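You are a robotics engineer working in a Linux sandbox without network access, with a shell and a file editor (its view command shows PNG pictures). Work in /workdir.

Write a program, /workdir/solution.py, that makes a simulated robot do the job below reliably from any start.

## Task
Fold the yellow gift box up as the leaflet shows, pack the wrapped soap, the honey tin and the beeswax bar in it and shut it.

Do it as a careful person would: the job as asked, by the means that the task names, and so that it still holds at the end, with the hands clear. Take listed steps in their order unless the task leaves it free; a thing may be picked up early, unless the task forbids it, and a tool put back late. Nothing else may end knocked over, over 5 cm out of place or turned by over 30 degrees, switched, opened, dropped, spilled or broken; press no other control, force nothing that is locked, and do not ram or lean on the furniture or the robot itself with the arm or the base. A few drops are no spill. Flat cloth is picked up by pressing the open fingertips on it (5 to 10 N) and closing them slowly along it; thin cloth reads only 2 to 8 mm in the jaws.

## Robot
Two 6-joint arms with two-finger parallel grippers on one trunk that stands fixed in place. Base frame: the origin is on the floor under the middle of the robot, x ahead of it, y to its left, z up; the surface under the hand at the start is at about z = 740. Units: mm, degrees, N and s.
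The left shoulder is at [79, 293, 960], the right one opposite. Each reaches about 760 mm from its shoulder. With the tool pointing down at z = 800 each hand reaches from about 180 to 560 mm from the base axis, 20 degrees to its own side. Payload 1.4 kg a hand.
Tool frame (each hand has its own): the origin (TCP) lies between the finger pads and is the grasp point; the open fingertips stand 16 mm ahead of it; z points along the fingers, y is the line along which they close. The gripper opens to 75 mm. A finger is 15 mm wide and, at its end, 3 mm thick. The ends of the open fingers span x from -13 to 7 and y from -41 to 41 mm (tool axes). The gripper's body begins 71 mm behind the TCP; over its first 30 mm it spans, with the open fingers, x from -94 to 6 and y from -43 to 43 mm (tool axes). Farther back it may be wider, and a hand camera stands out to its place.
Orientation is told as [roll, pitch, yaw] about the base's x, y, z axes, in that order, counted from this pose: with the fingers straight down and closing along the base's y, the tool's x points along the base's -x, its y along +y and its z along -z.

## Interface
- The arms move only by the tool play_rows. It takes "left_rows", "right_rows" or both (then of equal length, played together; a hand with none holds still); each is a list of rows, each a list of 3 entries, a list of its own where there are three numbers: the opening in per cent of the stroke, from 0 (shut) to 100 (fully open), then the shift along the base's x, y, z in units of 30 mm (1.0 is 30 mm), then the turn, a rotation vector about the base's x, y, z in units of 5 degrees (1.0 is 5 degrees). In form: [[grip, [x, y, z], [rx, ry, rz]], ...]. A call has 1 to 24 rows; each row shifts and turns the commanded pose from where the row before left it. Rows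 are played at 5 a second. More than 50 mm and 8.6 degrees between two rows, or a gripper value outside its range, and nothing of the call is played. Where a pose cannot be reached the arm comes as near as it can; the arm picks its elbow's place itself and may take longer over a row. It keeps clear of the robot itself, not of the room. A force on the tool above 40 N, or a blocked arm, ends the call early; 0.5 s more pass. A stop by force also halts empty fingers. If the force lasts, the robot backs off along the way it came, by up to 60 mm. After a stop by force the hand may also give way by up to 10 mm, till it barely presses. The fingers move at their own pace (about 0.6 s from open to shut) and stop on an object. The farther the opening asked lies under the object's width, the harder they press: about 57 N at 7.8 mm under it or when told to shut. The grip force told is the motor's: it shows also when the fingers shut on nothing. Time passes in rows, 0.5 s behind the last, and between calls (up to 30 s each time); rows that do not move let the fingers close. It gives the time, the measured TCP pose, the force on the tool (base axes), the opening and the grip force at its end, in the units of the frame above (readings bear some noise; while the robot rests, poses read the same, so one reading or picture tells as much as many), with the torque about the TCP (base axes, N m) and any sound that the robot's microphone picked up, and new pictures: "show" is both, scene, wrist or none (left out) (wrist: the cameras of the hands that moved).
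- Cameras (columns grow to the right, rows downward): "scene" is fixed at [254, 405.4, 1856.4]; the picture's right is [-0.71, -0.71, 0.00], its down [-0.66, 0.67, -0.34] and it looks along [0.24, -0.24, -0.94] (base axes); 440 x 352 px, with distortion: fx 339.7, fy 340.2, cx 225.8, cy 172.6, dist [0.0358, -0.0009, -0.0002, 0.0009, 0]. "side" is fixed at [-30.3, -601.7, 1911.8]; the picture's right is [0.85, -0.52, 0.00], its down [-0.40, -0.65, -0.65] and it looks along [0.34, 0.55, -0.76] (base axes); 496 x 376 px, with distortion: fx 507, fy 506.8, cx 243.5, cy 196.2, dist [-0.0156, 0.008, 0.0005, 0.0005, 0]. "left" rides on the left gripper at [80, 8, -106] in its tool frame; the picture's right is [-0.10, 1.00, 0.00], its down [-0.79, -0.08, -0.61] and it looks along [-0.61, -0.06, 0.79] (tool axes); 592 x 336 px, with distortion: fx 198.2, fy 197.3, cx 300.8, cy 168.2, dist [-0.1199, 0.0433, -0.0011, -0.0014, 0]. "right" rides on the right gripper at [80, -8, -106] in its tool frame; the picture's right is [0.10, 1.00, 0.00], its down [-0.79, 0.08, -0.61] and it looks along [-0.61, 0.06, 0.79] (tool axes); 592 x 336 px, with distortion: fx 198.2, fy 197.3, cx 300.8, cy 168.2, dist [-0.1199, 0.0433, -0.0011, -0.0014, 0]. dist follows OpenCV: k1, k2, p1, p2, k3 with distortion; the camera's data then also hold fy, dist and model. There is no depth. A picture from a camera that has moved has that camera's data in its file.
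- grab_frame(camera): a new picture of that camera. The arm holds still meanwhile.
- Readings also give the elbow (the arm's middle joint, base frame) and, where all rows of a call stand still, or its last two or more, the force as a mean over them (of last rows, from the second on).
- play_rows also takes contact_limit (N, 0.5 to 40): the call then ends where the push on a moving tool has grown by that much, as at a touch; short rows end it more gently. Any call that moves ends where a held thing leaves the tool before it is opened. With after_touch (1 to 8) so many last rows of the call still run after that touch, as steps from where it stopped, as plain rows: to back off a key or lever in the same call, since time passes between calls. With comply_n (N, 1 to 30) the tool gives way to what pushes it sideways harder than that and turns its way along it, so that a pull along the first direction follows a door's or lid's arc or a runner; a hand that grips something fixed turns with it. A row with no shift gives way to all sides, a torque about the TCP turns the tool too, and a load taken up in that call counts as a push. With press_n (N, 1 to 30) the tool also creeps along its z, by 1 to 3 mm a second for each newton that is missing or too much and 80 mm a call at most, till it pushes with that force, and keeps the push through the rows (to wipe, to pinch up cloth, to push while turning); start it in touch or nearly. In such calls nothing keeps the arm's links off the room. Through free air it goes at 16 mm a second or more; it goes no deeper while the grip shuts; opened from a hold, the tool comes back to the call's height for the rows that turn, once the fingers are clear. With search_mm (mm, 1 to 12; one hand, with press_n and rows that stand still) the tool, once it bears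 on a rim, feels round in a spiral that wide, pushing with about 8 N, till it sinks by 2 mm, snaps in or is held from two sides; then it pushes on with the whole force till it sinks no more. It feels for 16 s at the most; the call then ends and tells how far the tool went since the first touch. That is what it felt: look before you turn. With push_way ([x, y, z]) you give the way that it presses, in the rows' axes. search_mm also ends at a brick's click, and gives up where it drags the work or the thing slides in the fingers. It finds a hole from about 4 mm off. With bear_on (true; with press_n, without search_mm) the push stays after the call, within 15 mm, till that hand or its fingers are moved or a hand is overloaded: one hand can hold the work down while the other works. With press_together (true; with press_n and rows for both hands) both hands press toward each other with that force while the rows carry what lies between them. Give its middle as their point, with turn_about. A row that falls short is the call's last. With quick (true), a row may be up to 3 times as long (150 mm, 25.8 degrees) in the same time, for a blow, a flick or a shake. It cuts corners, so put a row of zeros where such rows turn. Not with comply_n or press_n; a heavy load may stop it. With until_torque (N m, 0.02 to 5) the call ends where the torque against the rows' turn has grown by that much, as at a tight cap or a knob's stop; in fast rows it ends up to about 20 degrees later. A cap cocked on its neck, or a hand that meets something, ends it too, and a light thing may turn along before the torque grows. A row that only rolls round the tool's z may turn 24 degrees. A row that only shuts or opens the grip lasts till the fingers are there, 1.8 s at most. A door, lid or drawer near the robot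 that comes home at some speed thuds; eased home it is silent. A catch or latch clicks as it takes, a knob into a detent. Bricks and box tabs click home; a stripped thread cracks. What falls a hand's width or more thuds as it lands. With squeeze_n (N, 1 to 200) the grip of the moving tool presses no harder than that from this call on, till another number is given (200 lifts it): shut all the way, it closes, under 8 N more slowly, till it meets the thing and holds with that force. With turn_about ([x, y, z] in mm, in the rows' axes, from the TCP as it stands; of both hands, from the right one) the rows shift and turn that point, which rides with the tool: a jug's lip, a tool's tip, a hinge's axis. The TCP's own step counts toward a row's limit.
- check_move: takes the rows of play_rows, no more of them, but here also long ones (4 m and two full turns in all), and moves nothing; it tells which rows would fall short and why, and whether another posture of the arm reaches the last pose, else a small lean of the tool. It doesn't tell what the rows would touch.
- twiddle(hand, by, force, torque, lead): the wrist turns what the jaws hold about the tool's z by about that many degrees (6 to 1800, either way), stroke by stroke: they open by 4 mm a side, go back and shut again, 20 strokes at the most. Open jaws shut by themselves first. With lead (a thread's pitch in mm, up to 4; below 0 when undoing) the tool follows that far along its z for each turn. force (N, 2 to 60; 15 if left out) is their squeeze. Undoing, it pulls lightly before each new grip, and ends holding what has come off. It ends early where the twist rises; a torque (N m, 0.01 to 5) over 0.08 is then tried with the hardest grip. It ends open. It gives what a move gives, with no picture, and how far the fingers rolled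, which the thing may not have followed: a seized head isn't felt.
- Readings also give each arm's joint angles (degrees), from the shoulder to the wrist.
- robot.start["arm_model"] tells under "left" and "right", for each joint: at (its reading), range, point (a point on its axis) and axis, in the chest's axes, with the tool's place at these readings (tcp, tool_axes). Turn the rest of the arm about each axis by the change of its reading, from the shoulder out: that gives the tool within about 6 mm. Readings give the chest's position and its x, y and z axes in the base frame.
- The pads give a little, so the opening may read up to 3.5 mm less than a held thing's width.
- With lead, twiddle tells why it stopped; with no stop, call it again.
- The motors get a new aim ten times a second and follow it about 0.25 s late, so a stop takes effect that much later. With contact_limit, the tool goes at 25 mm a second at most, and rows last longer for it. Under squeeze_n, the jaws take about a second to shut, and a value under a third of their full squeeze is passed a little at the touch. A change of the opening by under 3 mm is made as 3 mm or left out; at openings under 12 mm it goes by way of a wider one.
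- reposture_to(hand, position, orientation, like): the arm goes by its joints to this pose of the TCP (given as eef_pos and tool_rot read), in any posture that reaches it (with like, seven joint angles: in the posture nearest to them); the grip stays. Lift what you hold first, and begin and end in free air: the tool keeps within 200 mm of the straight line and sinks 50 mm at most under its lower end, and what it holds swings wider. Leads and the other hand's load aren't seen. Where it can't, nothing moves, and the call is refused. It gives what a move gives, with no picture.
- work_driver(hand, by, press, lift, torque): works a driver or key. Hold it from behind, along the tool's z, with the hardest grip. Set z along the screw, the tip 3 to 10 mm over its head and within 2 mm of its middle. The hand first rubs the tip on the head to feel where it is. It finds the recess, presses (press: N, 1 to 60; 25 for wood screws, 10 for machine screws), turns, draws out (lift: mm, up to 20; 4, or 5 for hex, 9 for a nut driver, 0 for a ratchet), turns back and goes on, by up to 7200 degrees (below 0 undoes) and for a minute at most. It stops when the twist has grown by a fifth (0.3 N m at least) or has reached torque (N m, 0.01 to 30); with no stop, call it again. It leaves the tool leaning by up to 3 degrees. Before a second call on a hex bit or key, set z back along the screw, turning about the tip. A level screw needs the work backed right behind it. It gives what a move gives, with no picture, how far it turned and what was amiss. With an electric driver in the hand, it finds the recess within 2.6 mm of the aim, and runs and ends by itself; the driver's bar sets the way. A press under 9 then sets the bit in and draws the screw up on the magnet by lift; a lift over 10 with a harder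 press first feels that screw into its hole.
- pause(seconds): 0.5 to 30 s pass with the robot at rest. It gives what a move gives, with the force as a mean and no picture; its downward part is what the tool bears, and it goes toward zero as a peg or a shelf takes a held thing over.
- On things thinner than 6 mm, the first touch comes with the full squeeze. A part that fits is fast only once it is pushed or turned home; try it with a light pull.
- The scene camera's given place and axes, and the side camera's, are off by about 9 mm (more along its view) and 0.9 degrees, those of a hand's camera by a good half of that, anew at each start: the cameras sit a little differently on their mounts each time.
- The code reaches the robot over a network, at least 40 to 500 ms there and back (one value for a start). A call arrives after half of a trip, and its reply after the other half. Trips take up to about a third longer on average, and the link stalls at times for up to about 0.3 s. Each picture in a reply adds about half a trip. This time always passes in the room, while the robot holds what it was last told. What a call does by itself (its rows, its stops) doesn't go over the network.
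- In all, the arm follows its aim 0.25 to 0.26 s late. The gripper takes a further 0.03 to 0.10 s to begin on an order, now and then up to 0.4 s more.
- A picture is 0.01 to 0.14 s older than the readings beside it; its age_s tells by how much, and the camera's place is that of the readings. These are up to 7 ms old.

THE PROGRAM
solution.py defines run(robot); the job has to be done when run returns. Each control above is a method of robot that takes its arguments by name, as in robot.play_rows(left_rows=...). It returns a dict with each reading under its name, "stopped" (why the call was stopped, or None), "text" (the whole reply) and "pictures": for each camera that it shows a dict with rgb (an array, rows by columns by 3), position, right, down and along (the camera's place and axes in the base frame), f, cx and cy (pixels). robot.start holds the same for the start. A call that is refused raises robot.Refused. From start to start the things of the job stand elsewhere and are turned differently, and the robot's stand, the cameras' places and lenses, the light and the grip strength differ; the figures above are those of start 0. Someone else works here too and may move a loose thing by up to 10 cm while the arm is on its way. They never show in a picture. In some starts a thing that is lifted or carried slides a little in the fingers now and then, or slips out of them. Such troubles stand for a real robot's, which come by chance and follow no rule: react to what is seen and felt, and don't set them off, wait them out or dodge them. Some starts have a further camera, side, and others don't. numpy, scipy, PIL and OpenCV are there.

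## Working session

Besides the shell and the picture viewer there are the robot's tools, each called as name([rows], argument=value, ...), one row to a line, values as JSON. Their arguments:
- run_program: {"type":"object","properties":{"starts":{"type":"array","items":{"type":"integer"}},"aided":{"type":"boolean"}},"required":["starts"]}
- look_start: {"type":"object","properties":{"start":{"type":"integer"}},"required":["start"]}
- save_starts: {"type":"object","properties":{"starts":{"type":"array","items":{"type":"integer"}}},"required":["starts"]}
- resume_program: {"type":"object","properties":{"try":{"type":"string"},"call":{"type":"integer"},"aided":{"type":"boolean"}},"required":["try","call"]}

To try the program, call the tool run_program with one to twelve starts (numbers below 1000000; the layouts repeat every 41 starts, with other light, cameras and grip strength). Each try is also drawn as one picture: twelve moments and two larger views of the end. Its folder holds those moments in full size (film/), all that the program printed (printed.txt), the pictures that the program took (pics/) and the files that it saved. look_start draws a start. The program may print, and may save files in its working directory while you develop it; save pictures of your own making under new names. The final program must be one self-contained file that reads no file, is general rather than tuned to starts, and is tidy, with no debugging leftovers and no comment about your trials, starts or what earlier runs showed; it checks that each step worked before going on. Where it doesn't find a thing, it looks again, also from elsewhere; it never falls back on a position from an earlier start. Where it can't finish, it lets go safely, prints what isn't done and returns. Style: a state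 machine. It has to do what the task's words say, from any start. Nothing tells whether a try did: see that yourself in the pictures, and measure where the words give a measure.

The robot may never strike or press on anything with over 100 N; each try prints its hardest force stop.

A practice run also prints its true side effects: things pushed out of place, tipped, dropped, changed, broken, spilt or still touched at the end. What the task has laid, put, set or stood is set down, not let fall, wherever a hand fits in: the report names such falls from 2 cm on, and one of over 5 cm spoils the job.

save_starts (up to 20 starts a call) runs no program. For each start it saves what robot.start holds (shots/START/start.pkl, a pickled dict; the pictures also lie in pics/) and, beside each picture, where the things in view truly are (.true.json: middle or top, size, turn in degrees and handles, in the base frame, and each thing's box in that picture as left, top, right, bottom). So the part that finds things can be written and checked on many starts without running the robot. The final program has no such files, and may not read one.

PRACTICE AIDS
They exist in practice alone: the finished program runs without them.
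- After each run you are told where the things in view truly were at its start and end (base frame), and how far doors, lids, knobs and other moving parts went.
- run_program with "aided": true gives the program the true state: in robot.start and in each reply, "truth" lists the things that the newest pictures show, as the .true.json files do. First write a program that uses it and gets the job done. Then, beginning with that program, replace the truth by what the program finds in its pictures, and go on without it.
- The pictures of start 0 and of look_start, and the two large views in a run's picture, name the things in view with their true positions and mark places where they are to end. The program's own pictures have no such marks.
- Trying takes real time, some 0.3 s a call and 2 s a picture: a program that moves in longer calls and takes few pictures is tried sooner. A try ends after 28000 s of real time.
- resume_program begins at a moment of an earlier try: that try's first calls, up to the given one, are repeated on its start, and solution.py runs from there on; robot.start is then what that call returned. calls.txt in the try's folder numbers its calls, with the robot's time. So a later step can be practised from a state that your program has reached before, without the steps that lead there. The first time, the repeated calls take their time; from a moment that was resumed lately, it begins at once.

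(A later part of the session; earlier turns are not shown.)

```bash
cd /workdir && cat src/a_geom.py
```

```text
"""Folds the yellow gift box up, packs the soap, the wax and the tin in it and shuts it.

The program is a state machine (class Job, at the end). One hand holds the card while the other
makes a fold; after each fold the cameras measure the box, and the next state follows from that.

Units are mm, degrees, N and s. The box's frame lies on the table under the middle of its floor,
with x toward the lid and y to the left.
"""
import collections
import enum
import functools
import itertools
import math
from dataclasses import dataclass, replace

import cv2
import numpy as np
from scipy.linalg import block_diag
from scipy.spatial import ConvexHull, cKDTree

X, Y, Z = np.eye(3)
LEFT, RIGHT = 1, -1
HAND = {LEFT: "left", RIGHT: "right"}
TABLE = 740.0


class Trouble(Exception):
    """A step did not go as planned; the hands have to let go and the box has to be looked at."""


class Shifted(Exception):
    """A thing is no longer where the step was planned for."""


# ---------------------------------------------------------------------------------- rotations

DOWN = np.diag([-1.0, 1.0, -1.0])


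def vec(*values):
    return np.array(values, float)


def norm(v):
    return np.linalg.norm(v, axis=-1)


def dot(a, b):
    return (a * b).sum(-1)


def cos(degrees):
    return np.cos(np.radians(degrees))


def sin(degrees):
    return np.sin(np.radians(degrees))


def atan2(y, x):
    return np.degrees(np.arctan2(y, x))


def rot(vector):
    return cv2.Rodrigues(np.radians(np.asarray(vector, float)))[0]


def rotvec(axes):
    return np.degrees(cv2.Rodrigues(np.ascontiguousarray(axes))[0].ravel())


def blend(first, second, share):
    return rot(rotvec(second @ first.T) * np.clip(share, 0, 1)) @ first


def from_rpy(rpy):
    return rot(rpy[2] * Z) @ rot(rpy[1] * Y) @ rot(rpy[0] * X) @ DOWN


def leaning(heading, angle, yaw=0):
    """Tool axes, turned by yaw and then leaned so that the fingers point toward the heading."""
    return rot(angle * vec(sin(heading), -cos(heading), 0)) @ rot(yaw * Z) @ DOWN


def slanted(along_x, along_y, yaw):
    """Tool axes with the fingers slanted by these angles toward x and toward y."""
    x, y = np.tan(np.radians([along_x, along_y]))
    return leaning(atan2(y, x), atan2(math.hypot(x, y), 1), yaw)


def table_frame(place):
    """Axes and origin of one or many places (x, y, yaw) on the table."""
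    x, y, yaw = np.moveaxis(np.asarray(place, float), -1, 0)
    c, s, zero = cos(yaw), sin(yaw), 0 * yaw
    axes = np.stack([c, -s, zero, s, c, zero, zero, zero, zero + 1], -1)
    return axes.reshape(*yaw.shape, 3, 3), np.stack([x, y, zero + TABLE], -1)


def placed(place, points):
    """Points of a frame that stands at one or many places, in the base frame."""
    axes, origin = table_frame(place)
    return points @ np.swapaxes(axes, -1, -2) + origin[..., None, :]


def block(place, length, width, height):
    """The corners of a block that stands at a place."""
    return placed(place, np.array(list(itertools.product((-length / 2, length / 2), (-width / 2, width / 2),
                                                         (0, height)))))


# ----------------------------------------------------------------------------------- the arms
# The joints are azimuth, shoulder, elbow, wrist pitch, wrist roll and spin. All functions here
# take any number of postures at once.

UPPER_ARM, FOREARM, WRIST, ELBOW_BEND = 264.0, 252.2, 73.8, 13.76
WRIST_TO_TCP = vec(44, 0, 166.5)
LOWEST, HIGHEST = vec(-140, -88, 25, -88, -88, -118), vec(140, 118, 175, 88, 88, 118)
STIFFNESS = vec(80, 80, 80, 12, 10, 10)
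FRICTION = vec(0.14, 0.34, 0.19, 0.19, 0.19, 0.19)
LINK_MASS = vec(1.47, 0.98, 0.47, 0.4, 0.7)
TIP = vec(0, 0, 16)
EYE, SIGHT = vec(80, 0, -106), vec(-0.42, 0, 0.907)     # a hand's camera, and where it sees past the fingers
STROKE = 75.0

# Spheres round the hand: x, y, z, radius, and how far each moves in y with the opening.
HAND_SPHERES = np.array(
    [(-44, 0, z, 32, 0) for z in (-190, -160, -130, -105)]
    + [(x, y, -82, 27, 0) for x in (-76, -44, -12) for y in (-25, 25)]
    + [(x, 0, -117, 12, 0) for x in (0, 26, 52)] + [(80, y, -115, 22, 0) for y in (-14, 14)]
    + [(x, s * y, z, r, s / 2) for s in (-1, 1)
       for x, y, z, r in ((0, 2, 8, 9), (-6, 4, -12, 13), (-14, 9, -36, 19), (-12, 10, -60, 17),
                          (-46, 10, -60, 17), (-78, 10, -64, 17))], float)


def shoulder_of(side):
    return vec(60, 300 * side, 960)


class Posture:
    """Where an arm's joints, their axes and its tool lie at the joint angles q."""

    def __init__(self, side, q):
        azimuth, shoulder, elbow, pitch, roll, spin = np.moveaxis(np.asarray(q)[..., None], -2, 0)
        out, across = cos(azimuth) * X + sin(azimuth) * Y, cos(azimuth) * Y - sin(azimuth) * X

        def raised(angle):
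            return sin(angle) * out + cos(angle) * Z

        link, roll_axis = raised(shoulder + elbow + pitch), raised(shoulder + elbow + pitch - 90)
        fingers = cos(roll) * link + sin(roll) * across
        sideways = cos(roll) * across - sin(roll) * link
        base = shoulder_of(side) + 0 * out
        upper = base + 20 * out
        middle = upper + UPPER_ARM * raised(shoulder)
        lower = middle + FOREARM * raised(shoulder + elbow - ELBOW_BEND)
        wrist = lower + WRIST * link
        self.points = np.stack([base, upper, middle, lower, wrist, wrist], -2)
        self.hinges = np.stack([Z + 0 * out, across, across, across, roll_axis, -fingers], -2)
        self.axes = np.stack([-cos(spin) * roll_axis - sin(spin) * sideways,
                              cos(spin) * sideways - sin(spin) * roll_axis, fingers], -1)
        self.tcp = wrist + self.axes @ WRIST_TO_TCP

    def torques(self, point, force):
        """Joint torques (N m) of a force that acts at a point."""
        lever = point[..., None, :] - self.points
        return dot(np.cross(lever, force[..., None, :]), self.hinges) / 1000

    def weight_torques(self):
        p = np.moveaxis(self.points, -2, 0)
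        centres = ((p[1] + p[2]) / 2, (p[2] + p[3]) / 2, 0.4 * p[3] + 0.6 * p[4], p[4],
                   p[4] + 70 * self.axes[..., 2])
        return sum(self.torques(centre, -9.81 * mass * Z) * (np.arange(6) <= link + 1)
                   for link, (centre, mass) in enumerate(zip(centres, LINK_MASS)))

    def spheres(self, gap):
        """Centres and radii of spheres that cover the arm and its hand."""
        p = np.moveaxis(self.points, -2, 0)
        motor = p[4] + 65 * self.hinges[..., 4, :]
        links = [(a + share * (b - a), radius)
                 for a, b, radius, count in ((p[1], p[2], 45, 4), (p[2], p[3], 40, 6),
                                             (p[3], p[4], 38, 2), (p[4], motor, 35, 2))
                 for share in np.arange(1, count + 1) / count]
        hand = HAND_SPHERES[:, :3] + np.asarray(gap)[..., None, None] * HAND_SPHERES[:, 4:] * Y
        hand = hand @ np.swapaxes(self.axes, -1, -2) + self.tcp[..., None, :]
        centres = np.concatenate([np.stack([c for c, _ in links], -2), hand], -2)
        return centres, np.r_[[r for _, r in links], HAND_SPHERES[:, 3]]


def elbow_angles(out, up):
    """Shoulder and elbow angles that put the forearm's end so far out and up."""
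    span = np.minimum(np.hypot(out, up), UPPER_ARM + FOREARM)
    corner = (UPPER_ARM ** 2 + span ** 2 - FOREARM ** 2) / (2 * UPPER_ARM * span)
    shoulder = atan2(out, up) - np.degrees(np.arccos(np.clip(corner, -1, 1)))
    forearm = atan2(out - UPPER_ARM * sin(shoulder), up - UPPER_ARM * cos(shoulder))
    return shoulder, forearm - shoulder + ELBOW_BEND


def inverse(side, tcp, axes):
    wrist = tcp - axes @ WRIST_TO_TCP - shoulder_of(side)
    azimuth = atan2(wrist[..., 1], wrist[..., 0])
    out = cos(azimuth)[..., None] * X + sin(azimuth)[..., None] * Y
    fingers, thumb = axes[..., 2], axes[..., 0]
    lean = atan2(-dot(fingers, out), -fingers[..., 2])
    roll = np.degrees(np.arcsin(np.clip(dot(fingers, np.cross(Z, out)), -1, 1)))
    shoulder, elbow = elbow_angles(dot(wrist, out) + WRIST * sin(lean) - 20,
                                   wrist[..., 2] + WRIST * cos(lean))
    unspun = sin(lean)[..., None] * Z - cos(lean)[..., None] * out
    spin = -atan2(dot(np.cross(unspun, thumb), fingers), dot(unspun, thumb))
    return np.stack([azimuth, shoulder, elbow, lean + 180 - shoulder - elbow, roll, spin], -1)


def leeway(side, q):
    """Degrees left to the nearest joint limit, or to the robot's platform under the wrist."""
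    wrist = Posture(side, q).points[..., 3:5, :]
    platform = np.hypot(np.maximum(wrist[..., 0] - 140, 0), np.maximum(wrist[..., 2] - 890, 0))
    return np.minimum(np.minimum(q - LOWEST, HIGHEST - q).min(-1), (platform.min(-1) - 45) / 2)


def lifted(q, height):
    """The posture q with the hand raised and drawn in a little."""
    forearm = q[1] + q[2] - ELBOW_BEND
    shoulder, elbow = elbow_angles(UPPER_ARM * sin(q[1]) + FOREARM * sin(forearm) - 0.35 * height,
                                   UPPER_ARM * cos(q[1]) + FOREARM * cos(forearm) + height)
    return np.clip(vec(q[0], shoulder, elbow, q[1:4].sum() - shoulder - elbow, q[4], q[5]),
                   LOWEST + 4, HIGHEST - 4)


# ------------------------------------------------------------------------------------ the box

CARD = 3.0
WALL_X, WALL_Y, RIM = 51.5, 88.3, 73.0
SIDE = {LEFT: "left ", RIGHT: "right "}


class Panel:
    """A panel of the flat blank, hinged to its parent along a line through `pivot`."""

    def __init__(self, parent, pivot, outward, outline):
        self.parent, self.pivot, self.hinge = parent, vec(*pivot, 0), np.cross(vec(*outward, 0), Z)
        corners = np.c_[outline, np.zeros(len(outline))]
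        if np.cross(corners, np.roll(corners, -1, 0))[:, 2].sum() < 0:
            corners = corners[::-1]
        rim, edge, normals = [], [], []
        for a, b in zip(corners, np.roll(corners, -1, 0)):
            length = norm(b - a)
            rim += list(np.linspace(a, b, math.ceil(length / 14), endpoint=False))
            for s in np.arange(3, length - 2, 6):
                edge.append(a + (b - a) * s / length)
                normals.append(np.cross(b - a, Z) / length)
        self.rim, self.edge, self.normals = np.array(rim), np.array(edge), np.array(normals)
        spans = [np.arange(low + 7, high, 14) for low, high in zip(corners.min(0), corners.max(0))]
        contour = np.float32(corners[:, :2])
        inner = [(x, y, 0) for x in spans[0] for y in spans[1]
                 if cv2.pointPolygonTest(contour, (x, y), False) > 0]
        self.cloud = np.array(rim + inner)


def cut_blank():
    def both(half):
        return half + [(x, -y) for x, y in half[::-1]]

    panels = {
        "floor": Panel(None, (0, 0), (1, 0), both([(-WALL_X, WALL_Y), (WALL_X, WALL_Y)])),
        "front": Panel("floor", (-WALL_X, 0), (-1, 0),
                       both([(-WALL_X, 84.9), (-125, 84.9), (-125, 10), (-116, 4)])),
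        "back": Panel("floor", (WALL_X, 0), (1, 0), both([(WALL_X, 84.9), (124.7, 84.9)])),
        "lid": Panel("back", (124.7, 0), (1, 0), both([(124.7, 77), (224, 77)])),
        "tuck": Panel("lid", (224, 0), (1, 0), both([(224, 73.5), (277, 71), (287, 63), (291, 52)])),
    }
    ear = [(53.5, 84.9), (53.5, 126), (58, 132), (106, 132), (121.8, 108), (122.5, 84.9)]
    wing = [(127, 77), (127, 86), (137, 111), (153, 130), (168, 140.5), (186, 141.5), (193, 140),
            (214, 80), (215, 77)]
    for side, prefix in SIDE.items():
        for name, parent, hinge, outline in (
                ("front ear", "front", 84.9, [(-x, y) for x, y in ear]),
                ("back ear", "back", 84.9, ear),
                ("wing", "lid", 77, wing),
                ("outer", "floor", WALL_Y, [(-52.5, WALL_Y), (52.5, WALL_Y), (52.5, 161.4), (-52.5, 161.4)]),
                ("top", prefix + "outer", 161.4, [(-52.5, 161.4), (52.5, 161.4), (52.5, 168.1), (-52.5, 168.1)]),
                ("inner", prefix + "top", 168.1, [(-48.3, 168.1), (48.3, 168.1), (46, 240), (-46, 240)])):
            panels[prefix + name] = Panel(parent, (0, side * hinge), (0, side),
                                          [(x, side * y) for x, y in outline])
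    return panels


PANELS = cut_blank()
FOLDS = [name for name in PANELS if name != "floor"]


def lineage(name):
    """The folds that carry a panel, from its own down to the floor."""
    return [] if name == "floor" else [name] + lineage(PANELS[name].parent)


def panel_frame(folds, name):
    """Turn and shift that take a panel from the flat blank to its place in the box's frame."""
    axes, shift = np.eye(3), np.zeros(3)
    for fold in lineage(name):
        panel = PANELS[fold]
        turn = rot(panel.hinge * folds.get(fold, 0))
        axes, shift = turn @ axes, turn @ (shift - panel.pivot) + panel.pivot
    return axes, shift + CARD / 2 * Z


def on_panel(folds, name, x, y, inward=0):
    axes, shift = panel_frame(folds, name)
    return axes @ vec(x, y, inward) + shift


def panel_normal(folds, name):
    return panel_frame(folds, name)[0][:, 2]


def panel_points(folds, part):
    """For each panel its `rim` or `cloud` points in the box's frame."""
    frames = ((getattr(panel, part), *panel_frame(folds, name)) for name, panel in PANELS.items())
    return [points @ axes.T + shift for points, axes, shift in frames]
```

```bash
cd /workdir && cat src/b_vision.py
```

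```text
# ------------------------------------------------------------------------------------- vision

# The fingers' outline as a hand's camera sees it: (z, y beyond the pad) along their flat face,
# and (z, x) along the far edge of the pad.
FINGER_FACE_X, FINGER_END_Z = 7.4, 12.85
FINGER_OUTER = [(15.7, -1.54), (11.7, 2.06), (7.7, 2.83), (2.7, 3.7), (-2.3, 4.6), (-7.3, 5.45),
                (-13.3, 6.65), (-19.3, 8.99), (-25.3, 11.49), (-31.3, 13.97), (-37.3, 16.48),
                (-43.3, 18.98)]
FINGER_INNER = [(10.7, -8.45), (5.7, -12.98), (-0.3, -18.02), (-6.3, -21.92), (-12.3, -25.87),
                (-18.3, -29.76), (-24.3, -33.88), (-30.3, -37.81), (-36.3, -41.96)]


def read_joints(readings, side):
    return inverse(side, vec(*readings[HAND[side] + "_eef_pos"]),
                   from_rpy(readings[HAND[side] + "_tool_rot"]))


def sample(image, u, v, outside=0.0):
    return cv2.remap(image, np.float32(u), np.float32(v), cv2.INTER_LINEAR, borderValue=outside)


def grown(mask, radius):
    shape = cv2.getStructuringElement(cv2.MORPH_ELLIPSE, (2 * radius + 1,) * 2)
    return cv2.dilate(np.uint8(mask), shape)


class View:
    """A picture with its lens, its colour maps and the posture of the arm that took it."""

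    def __init__(self, name, picture, readings):
        self.name, self.rgb = name, picture["rgb"]
        self.side = {"left": LEFT, "right": RIGHT}.get(name)
        self.focal, self.centre = vec(picture["f"], picture["fy"]), vec(picture["cx"], picture["cy"])
        self.dist = vec(*picture["dist"])
        u, _, v = np.linalg.svd(np.c_[picture["right"], picture["down"], picture["along"]])
        self.axes, self.position = u @ v, vec(*picture["position"])
        if self.side:
            self.q, self.gap = read_joints(readings, self.side), readings[name + "_finger_gap"]
            tool = Posture(self.side, self.q)
            self.axes, self.position = tool.axes.T @ self.axes, (self.position - tool.tcp) @ tool.axes
        red, green, blue = cv2.split(cv2.GaussianBlur(np.float32(self.rgb), (0, 0), 0.6))
        total = (red + green + blue + 24) / 3
        self.yellow, self.warm = (green - blue) / total, (red - green) / total
        wood = (self.yellow > 0.22) & (self.warm > 0.6 * self.yellow)
        wood |= wood.sum() < 500
        self.light = np.maximum(red, green) / np.median(red[wood])
        self.gold = self.yellow - self.warm / 2
        self.gold -= np.median(self.gold[wood])
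        # The robot is grey, black or white; where it stands, nothing is known of the card.
        robot = (self.yellow < 0.17) | (self.light < (0.42 if self.side else 0.3))
        self.usable = np.float32(1 - grown(robot, 3 if self.side else 2))
        self.card = np.clip((self.gold - 0.15) / 0.08, -1, 1) * self.usable

    def project(self, camera, points):
        seen = (points - camera[1]) @ camera[0]
        xy = seen[..., :2] / np.maximum(seen[..., 2], norm(seen[..., :2]) / 2.5 + 1e-6)[..., None]
        x, y, r2 = xy[..., 0], xy[..., 1], dot(xy, xy)
        k1, k2, p1, p2 = self.dist[:4]
        skew = np.stack([2 * p1 * x * y + p2 * (r2 + 2 * x * x),
                         2 * p2 * x * y + p1 * (r2 + 2 * y * y)], -1)
        return (xy * (1 + k1 * r2 + k2 * r2 * r2)[..., None] + skew) * self.focal + self.centre

    def cast(self, camera, pixels, height):
        """Where the rays through these pixels meet the level plane at this height."""
        ideal = np.float64((pixels - self.centre) / self.focal).reshape(-1, 1, 2)
        xy = cv2.undistortPointsIter(ideal, np.eye(3), self.dist, None, None, (3, 40, 1e-6))
        rays = np.c_[xy.reshape(-1, 2), np.ones(len(xy))] @ camera[0].T
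        return camera[1] + rays * ((camera[1][2] - height) / np.maximum(-rays[:, 2:], 0.05))

    def edge_rows(self, camera, points, along, outward):
        """For points on edges: pixels, the edges' normals there, and how a twist moves them."""
        pixels = self.project(camera, points)
        slopes = np.stack([self.project(camera, points + 0.1 * e) - pixels for e in (X, Y, Z)], -1) * 10
        tangent = np.einsum("nij,nj->ni", slopes, along)
        normal = tangent[:, ::-1] * (1, -1) / (norm(tangent)[:, None] + 1e-9)
        normal *= np.sign(dot(np.einsum("nij,nj->ni", slopes, outward), normal))[:, None]
        gradient = np.einsum("ni,nij->nj", normal, slopes)
        return pixels, normal, np.c_[np.cross(points, gradient), gradient]

    def silhouette(self, camera, rims):
        mask = np.zeros(self.card.shape, np.float32)
        for rim in rims:
            cv2.fillPoly(mask, [np.int32(self.project(camera, rim) * 8)], 1, shift=3)
        return mask


def twists(axes, through=None):
    """Twists (6 x n) of a degree's turn about these axes, or of a millimetre's shift along them."""
    axes = np.atleast_2d(axes)
    if through is None:
        return np.c_[0 * axes, axes].T
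    return np.radians(np.c_[axes, np.cross(through, axes)]).T


def find_edges(image, usable, pixels, normals, reach, width, floor):
    """Offset and height of the steepest fall along each normal, from a level above `floor`."""
    far = np.max(reach) + width / 2
    steps, span = np.arange(-far, far + 0.1, 0.25), int(width * 4)
    u, v = np.moveaxis(pixels[:, None] + steps[:, None] * normals[:, None], -1, 0)
    profile, offsets = sample(image, u, v), steps[span // 2:][:len(steps) - span]
    fall = (profile[:, :-span] - profile[:, span:]) * (profile[:, :-span] > floor)
    fall *= sample(usable, u, v)[:, span // 2:][:, :len(offsets)] > 0.9
    share = np.abs(offsets) / np.reshape(reach, (-1, 1))
    best = (fall * (share <= 1) * (1 - 0.3 * share ** 2)).argmax(1)
    return offsets[best], fall[np.arange(len(best)), best]


def robust_step(information, drift, rows, errors, noise, scale):
    """The Gauss-Newton step, with outliers weighed down, and the information after it."""
    step = np.zeros(len(drift))
    for _ in range(4):
        weights = 1 / noise ** 2 / (1 + ((errors - rows @ step) / scale) ** 2)
        total = information + rows.T @ (rows * weights[:, None])
        step = np.linalg.solve(total, rows.T @ (weights * errors) - information @ drift)
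    return step, total


def finger_outline(gap):
    """Points on the fingers' outline, with the outline's direction and its outward side."""
    points, along, outward = [], [], []
    for s in (-1, 1):
        lines = [([(FINGER_FACE_X, s * (gap / 2 + y), z) for z, y in FINGER_OUTER], s * Y)]
        if gap > 60:
            lines.append(([(x, s * gap / 2, z) for z, x in FINGER_INNER], -s * Y))
        for line, side in lines:
            points += line + [(FINGER_FACE_X, s * (gap / 2 + 1), FINGER_END_Z)]
            along += list(np.gradient(np.array(line), axis=0)) + [Y]
            outward += [side] * len(line) + [Z]
    return np.array(points), np.array(along), np.array(outward)


class Belief:
    """One Gaussian over the arms' errors, the cameras' places, the box's place and its folds."""

    def __init__(self):
        blocks = {"place": ((400, 200, 0), (300, 300, 90))}
        blocks.update({name: ((0,), (0.4,)) for name in FOLDS})
        blocks.update({name: ((0,) * 6, (0.7,) * 3 + (7, 7, 10)) for name in ("scene", "side")})
        for side in HAND:
            blocks[side, "offset"] = ((0, -0.5, 0.7, 1.6, 0, 0), (1.5, 1.5, 1.5, 3, 3, 4))
            blocks[side, "sag"] = ((0, 0.09, 0.04, 0.6, 1.5, 0), (0.01, 0.04, 0.1, 0.5, 0.7, 0.01))
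            blocks[side, "base"] = ((0, -1.4, 0, 7, 0, -5), (0.6, 0.6, 0.01, 5, 4, 4))
            blocks[side, "mount"] = ((0, 0, 0, -2, 0, 2.7), (0.4, 0.4, 0.4, 4, 3, 4))
        ends = np.cumsum([len(mean) for mean, _ in blocks.values()])
        self.slots = {key: np.arange(end - len(blocks[key][0]), end) for key, end in zip(blocks, ends)}
        self.mean = np.concatenate([mean for mean, _ in blocks.values()]).astype(float)
        self.cov = np.diag(np.concatenate([sigma for _, sigma in blocks.values()]) ** 2.0)

    def __getitem__(self, key):
        return self.mean[self.slots[key]]

    @property
    def place(self):
        return self["place"]

    @property
    def folds(self):
        return {name: self[name][0] for name in FOLDS}

    def reset(self, key, mean, sigma):
        slot = self.slots[key]
        self.cov[slot], self.cov[:, slot] = 0, 0
        self.mean[slot], self.cov[slot, slot] = mean, np.square(sigma)

    def loosen(self, key, sigma):
        self.cov[self.slots[key], self.slots[key]] += np.square(sigma)

    def true_posture(self, side, q):
        """Where the arm really is when its joints read q."""
        arm = Posture(side, q + self[side, "offset"] + self[side, "sag"] * Posture(side, q).weight_torques())
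        turn, origin = rot(self[side, "base"][:3]), shoulder_of(side)
        shift = origin + self[side, "base"][3:] - turn @ origin
        arm.points, arm.tcp = arm.points @ turn.T + shift, arm.tcp @ turn.T + shift
        arm.hinges, arm.axes = arm.hinges @ turn.T, turn @ arm.axes
        return arm

    def joints_for(self, side, tcp, axes):
        """What the joints read when the tool really is at this pose."""
        turn, origin = rot(self[side, "base"][:3]), shoulder_of(side)
        q = inverse(side, (tcp - origin - self[side, "base"][3:]) @ turn + origin, turn.T @ axes)
        return q - self[side, "offset"] - self[side, "sag"] * Posture(side, q).weight_torques()

    def camera(self, view):
        """Axes and position of a view's camera."""
        if not view.side:
            return rot(self[view.name][:3]) @ view.axes, view.position + self[view.name][3:]
        arm, mount = self.true_posture(view.side, view.q), self[view.side, "mount"]
        return arm.axes @ rot(mount[:3]) @ view.axes, arm.tcp + arm.axes @ (view.position + mount[3:])

    def camera_twists(self, view, position):
        moves = np.zeros((6, len(self.mean)))
        if not view.side:
            moves[:, self.slots[view.name]] = np.c_[twists(np.eye(3), position), twists(np.eye(3))]
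            return moves
        side, arm = view.side, self.true_posture(view.side, view.q)
        joints = twists(arm.hinges, arm.points)
        moves[:, self.slots[side, "offset"]] = joints
        moves[:, self.slots[side, "sag"]] = joints * Posture(side, view.q).weight_torques()
        moves[:, self.slots[side, "base"]] = np.c_[twists(np.eye(3), arm.points[0]), twists(np.eye(3))]
        moves[:, self.slots[side, "mount"]] = np.c_[twists(arm.axes.T, position), twists(arm.axes.T)]
        return moves

    def fit_mount(self, side, views):
        """Finds how a hand's camera sits on the hand from the fingers' outline in its pictures."""
        start, slot = self[side, "mount"], self.slots[side, "mount"]
        information, mount = np.linalg.inv(self.cov[np.ix_(slot, slot)]), start.copy()
        for reach in (20, 10, 4, 2, 2):
            rows, errors = [], []
            for view in views:
                camera = rot(mount[:3]) @ view.axes, view.position + mount[3:]
                pixels, normals, wrenches = view.edge_rows(camera, *finger_outline(view.gap))
                offsets, falls = find_edges(-view.light, 1 + 0 * view.light, pixels, normals, reach, 2, -0.6)
                moves = np.c_[twists(np.eye(3), camera[1]), twists(np.eye(3))]
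                rows.append(-(wrenches @ moves)[falls > 0.14])
                errors.append(offsets[falls > 0.14])
            scale = max(0.6, reach / 4)
            mount += robust_step(information, mount - start, np.vstack(rows), np.concatenate(errors),
                                 scale, scale)[0]
        self.reset((side, "mount"), mount, (0.3, 0.3, 0.3, 0.8, 0.8, 0.8))

    def rims(self, folds=None, place=None):
        place = self.place if place is None else place
        return [placed(place, rim) for rim in panel_points(folds or self.folds, "rim")]

    def card_edges(self):
        """Points on all edges of the card with their directions, and which folds carry them."""
        box_axes, origin = table_frame(self.place)
        folds, parts, hinges = self.folds, [], []
        for name, panel in PANELS.items():
            axes, shift = panel_frame(folds, name)
            axes, shift = box_axes @ axes, box_axes @ shift + origin
            ones = np.ones((len(panel.edge), 1))
            parts.append((panel.edge @ axes.T + shift, panel.normals @ axes.T, ones * axes[:, 2],
                          ones * [fold in lineage(name) for fold in FOLDS]))
            if name in FOLDS:
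                hinges.append(twists(axes @ panel.hinge, axes @ panel.pivot + shift))
        return *map(np.vstack, zip(*parts)), np.hstack(hinges)

    def outline_rows(self, view, camera, edges, rims):
        """The card's outline in a view: pixels, normals, pixels per mm and the Jacobian."""
        points, outward, faces, carried, hinges = edges
        pixels, normals, wrenches = view.edge_rows(camera, points, np.cross(faces, outward), outward)
        pixels += normals * np.abs(dot(wrenches[:, 3:], faces))[:, None] * CARD / 2
        zoom, mask = norm(wrenches[:, 3:]), view.silhouette(camera, rims)

        def at(image, offset):
            return sample(image, *(pixels + normals * np.reshape(offset, (-1, 1))).T[:, None])[0]

        keep = ((at(mask, 1.5) + at(mask, 3.5) < 0.2) & (at(mask, -2 - 1.5 * zoom) > 0.8)
                & (at(view.usable, -2) + at(view.usable, 2) > 1.9) & (zoom < 4))
        wrenches = wrenches[keep]
        rows = -wrenches @ self.camera_twists(view, camera[1])
        rows[:, self.slots["place"]] = wrenches @ np.c_[twists([X, Y]), twists(Z, vec(*self.place[:2], 0))]
        rows[:, [self.slots[name][0] for name in FOLDS]] = wrenches @ hinges * carried[keep]
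        jitter = -wrenches @ np.c_[twists(np.eye(3), camera[1]), twists(np.eye(3))]
        return pixels[keep], normals[keep], zoom[keep], rows, jitter

    def fit(self, views):
        """Fits the card's outline to these views. Keeps the result only if it is a good match."""
        start, size = self.mean.copy(), len(self.mean)
        spreads = [np.repeat((0.2, 0.7) if view.side else (0.02, 0.3), 3) for view in views]
        prior = block_diag(self.cov, np.diag(np.concatenate(spreads) ** 2))
        information, drift = np.linalg.inv(prior), np.zeros(len(prior))
        for narrowing in (1, 0.6, 0.35, 0.2, 0.1, 0.05):
            edges, rims, found, shares = self.card_edges(), self.rims(), [], []
            for view, slot in zip(views, np.arange(size, len(drift)).reshape(-1, 6)):
                axes, position = self.camera(view)
                camera = rot(drift[slot[:3]]) @ axes, position + drift[slot[3:]]
                pixels, normals, zoom, rows, jitter = self.outline_rows(view, camera, edges, rims)
                if len(pixels) < 8:
                    continue
                rows = np.pad(rows, ((0, 0), (0, len(drift) - size)))
                rows[:, slot] = jitter
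                slack = np.hypot(0.6, 1.2 * zoom)
                reach = np.clip(2.5 * narrowing * np.sqrt(dot(rows @ prior, rows)), 2.5 * slack, 40)
                offsets, falls = find_edges(view.gold, view.usable, pixels, normals, reach, 3, 0.12)
                hit = falls > 0.09
                found.append([a[hit] for a in (rows, offsets, 2 * slack, np.maximum(0.8 * slack, reach / 4))])
                shares.append(((hit & (np.abs(offsets) < 1.6 * slack)).sum(), len(hit)))
            if not found:
                break
            step, total = robust_step(information, drift, *map(np.concatenate, zip(*found)))
            drift += step
            self.mean = start + drift[:size]
        matched, seen = np.sum(shares, 0) if shares else (0, 0)
        self.match = matched, seen, drift @ information @ drift
        if matched < max(25, 0.55 * seen) or self.match[2] > 60:
            self.mean = start
            return False
        self.cov = np.linalg.inv(total)[:size, :size]
        return True

    def sweep(self, views, name, angles, doubt):
        """Sets a fold to the angle whose silhouette fits best; a change has to outweigh the doubt."""
        folds, cameras = self.folds, [self.camera(view) for view in views]
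        moving = [name in lineage(panel) for panel in PANELS]
        fixed = [rim for rim, moves in zip(self.rims(), moving) if not moves]
        pivot = placed(self.place, on_panel(folds, name, *PANELS[name].pivot[:2])[None])[0]
        evidence = [view.card * (1 - view.silhouette(camera, fixed))
                    * (max(norm(camera[1] - pivot), 150) / view.focal[0]) ** 2
                    for view, camera in zip(views, cameras)]
        angles, scores = np.r_[folds[name], angles], []
        for angle in angles:
            rims = list(itertools.compress(self.rims({**folds, name: angle}), moving))
            scores.append(sum(float(np.vdot(area, view.silhouette(camera, rims)))
                              for view, camera, area in zip(views, cameras, evidence)))
        scores = np.array(scores) - doubt * np.minimum(np.abs(angles - folds[name]) / 20, 1)
        self.reset(name, angles[scores.argmax()], 4)

    def locate(self, view, turn, distance):
        """Searches a fixed camera's picture for the box, within this turn and distance."""
        camera, cell, half = self.camera(view), 5, 66
        steps = np.arange(-half - distance // cell, half + distance // cell + 1) * cell
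        ground = np.stack(np.meshgrid(steps, steps, [0]), -1)[:, :, 0] + vec(*self.place[:2], TABLE)
        evidence = sample(view.card, *np.moveaxis(view.project(camera, ground), -1, 0))
        best = (-np.inf,)
        for yaw in self.place[2] + np.arange(-turn, turn + 1, 4):
            shape = np.zeros((2 * half + 1,) * 2, np.uint8)
            for rim in self.rims(place=vec(*self.place[:2], yaw)):
                shadow = camera[1] + (rim - camera[1]) * (camera[1][2] - TABLE) / (camera[1][2] - rim[:, 2:])
                cv2.fillPoly(shape, [np.int32(((shadow[:, :2] - self.place[:2]) / cell + half) * 8)], 1, shift=3)
            pattern = np.float32(shape) * 1.3 - np.float32(grown(shape, 3)) * 0.3
            _, score, _, spot = cv2.minMaxLoc(cv2.matchTemplate(evidence, pattern, cv2.TM_CCORR))
            best = max(best, (score, *(self.place[:2] + steps[np.add(spot, half)]), yaw))
        self.reset("place", best[1:], (15, 15, 4))


@dataclass(frozen=True)
class Good:
    """A thing to pack: its size, and where in the box's frame its underside goes."""
    name: str
    length: float
    width: float
    height: float
    berth: tuple

    @property
    def round(self):
        return self.length == self.width


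SOAP = Good("wrapped soap", 78, 48, 17, (4, -21, CARD))
WAX = Good("beeswax bar", 75, 34, 16, (4, 29, CARD))
TIN = Good("honey tin", 56, 56, 18, (4, -16, CARD + SOAP.height))
GOODS = (SOAP, WAX, TIN)
BOARD_SIZE = vec(130, 280, 8)
LEAFLET_SIZE = vec(430, 300, 275)


def blobs(mask):
    return [c[:, 0] for c in cv2.findContours(np.uint8(mask), cv2.RETR_LIST, cv2.CHAIN_APPROX_NONE)[0]]


def standing_out(good, view):
    """The colour map in which a good is brighter than its surroundings, and levels to cut it at."""
    if good is SOAP:
        return -view.warm, np.arange(-0.16, 0.06, 0.04)
    if good is WAX:
        return view.yellow, np.arange(0.36, 0.75, 0.05)
    return -view.yellow, np.arange(-0.3, -0.05, 0.04)


def looks_like(good, view, inside, ring):
    warm, yellow = view.warm[inside], view.yellow[inside]
    if good is SOAP:
        return np.mean((warm < 0.02) & (yellow > 0.15)) > 0.12 and np.mean(yellow < 0.2) > 0.1
    if good is WAX:
        return np.median(warm) > 0.33 * np.median(yellow) and np.median(view.light[inside]) > 0.45
    return np.median(view.light[inside]) > 0.5 and np.percentile(view.warm[ring], 25) > np.median(warm) + 0.02


def spot_good(good, view, camera, support):
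    """Each (misfit, place) at which a view shows something of a good's colour, shape and size."""
    image, levels = standing_out(good, view)
    height, spots = support + good.height * (1 if good.round else 0.5), []
    for contour in (c for level in levels for c in blobs(image > level) if 24 < len(c) < 600):
        if contour.min() < 1 or (contour.max(0) > np.flip(image.shape) - 2).any():
            continue
        hull = cv2.convexHull(contour)
        outline = np.float32(view.cast(camera, hull[:, 0], height)[:, :2])
        centre, size, yaw = cv2.minAreaRect(outline)
        yaw += 90 * (size[1] > size[0])
        ray = vec(*centre, height) - camera[1]
        pixel = norm(ray) / view.focal[0]
        if not (120 < centre[0] < 950 and abs(centre[1]) < 650) or norm(ray) > -2.2 * ray[2]:
            continue
        # Seen at a slant, a block's sides widen its outline; of the tin only the top is white.
        slant = -6 if good.round else np.abs(ray @ rot(yaw * Z))[:2] / -ray[2] * good.height
        misfit = norm((np.sort(size)[::-1] + pixel / 2 - vec(good.length, good.width) - slant) / (4 + pixel))
        fill = cv2.contourArea(outline) / max(size[0] * size[1], 1)
        misfit += abs(fill - (0.79 if good.round else 0.93)) / 0.12
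        if misfit > 2.5:
            continue
        inside = cv2.fillPoly(np.zeros(image.shape, np.uint8), [hull], 1)
        distance = cv2.distanceTransform(1 - inside, cv2.DIST_L2, 3) * pixel
        inside, ring = inside > 0, (distance > 2 + pixel) & (distance < 11 + pixel)
        contrast = np.median(image[inside]) - np.percentile(image[ring], 65)
        if contrast > 0.09 and np.mean(view.yellow[ring] < 0.13) < 0.35 and looks_like(good, view, inside, ring):
            spots.append((misfit + 0.1 / contrast, vec(*centre, yaw)))
    return spots


def spot_board(view, camera, goods):
    """The place of the pale board, near the goods that have been seen."""
    if not goods:
        return None
    middle, cell, half = np.mean(goods, 0)[:2], 5, 36
    steps = np.arange(-half - 30, half + 31) * cell
    ground = np.stack(np.meshgrid(steps, steps, [0]), -1)[:, :, 0] + vec(*middle, TABLE + BOARD_SIZE[2])
    u, v = np.moveaxis(view.project(camera, ground), -1, 0)
    colour, known = sample(view.yellow + view.warm, u, v), sample(view.usable, u, v) > 0.9
    if known.sum() < 100:
        return None
    evidence = np.float32(np.clip((np.median(colour[known]) - 0.13 - colour) / 0.08, -1, 1) * known)
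    for place in goods:
        evidence[norm(ground[..., :2] - place[:2]) < 42] = 1
    best = (-np.inf,)
    for yaw in range(0, 180, 3):
        corners = block((0, 0, yaw), *BOARD_SIZE)[[0, 2, 6, 4], :2]
        shape = cv2.fillPoly(np.zeros((2 * half + 1,) * 2, np.float32), [np.int32((corners / cell + half) * 8)], 1, shift=3)
        _, score, _, spot = cv2.minMaxLoc(cv2.matchTemplate(evidence, 2 * shape - grown(shape, 3), cv2.TM_CCORR))
        best = max(best, (score, *(middle + steps[np.add(spot, half)]), yaw))
    return vec(*best[1:])


def spot_leaflet(view, camera):
    """The corners of the tent that the leaflet forms, from its white face in a fixed camera."""
    white = np.uint8((view.yellow < 0.17) & (view.light > 0.55))
    white = cv2.morphologyEx(white, cv2.MORPH_CLOSE, np.ones((3, 3)))
    outlines = [np.float32(view.cast(camera, c, TABLE)[:, :2]) for c in blobs(white) if len(c) > 120]
    sheets = [o for o in outlines if min(cv2.minAreaRect(o)[1]) > 130 and o[:, 0].mean() > 520]
    if not sheets:
        return None
    sheet = max(sheets, key=cv2.contourArea)
    corners = cv2.approxPolyDP(cv2.convexHull(sheet, clockwise=False), 15, True)[:, 0]
    left, right = max(zip(corners, np.roll(corners, -1, 0)), key=lambda edge: edge[0][1] - edge[1][1])
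    along = vec(*(left - right), 0) / norm(left - right)
    back, foot = np.cross(along, Z), vec(*right, TABLE)
    width, depth, height = LEAFLET_SIZE
    return np.array([foot + a * along + b * back + c * Z for a in (-5, width + 20)
                     for b, c in ((-5, 0), (depth / 2 - 20, height), (depth / 2 + 20, height), (depth, 0))])
```

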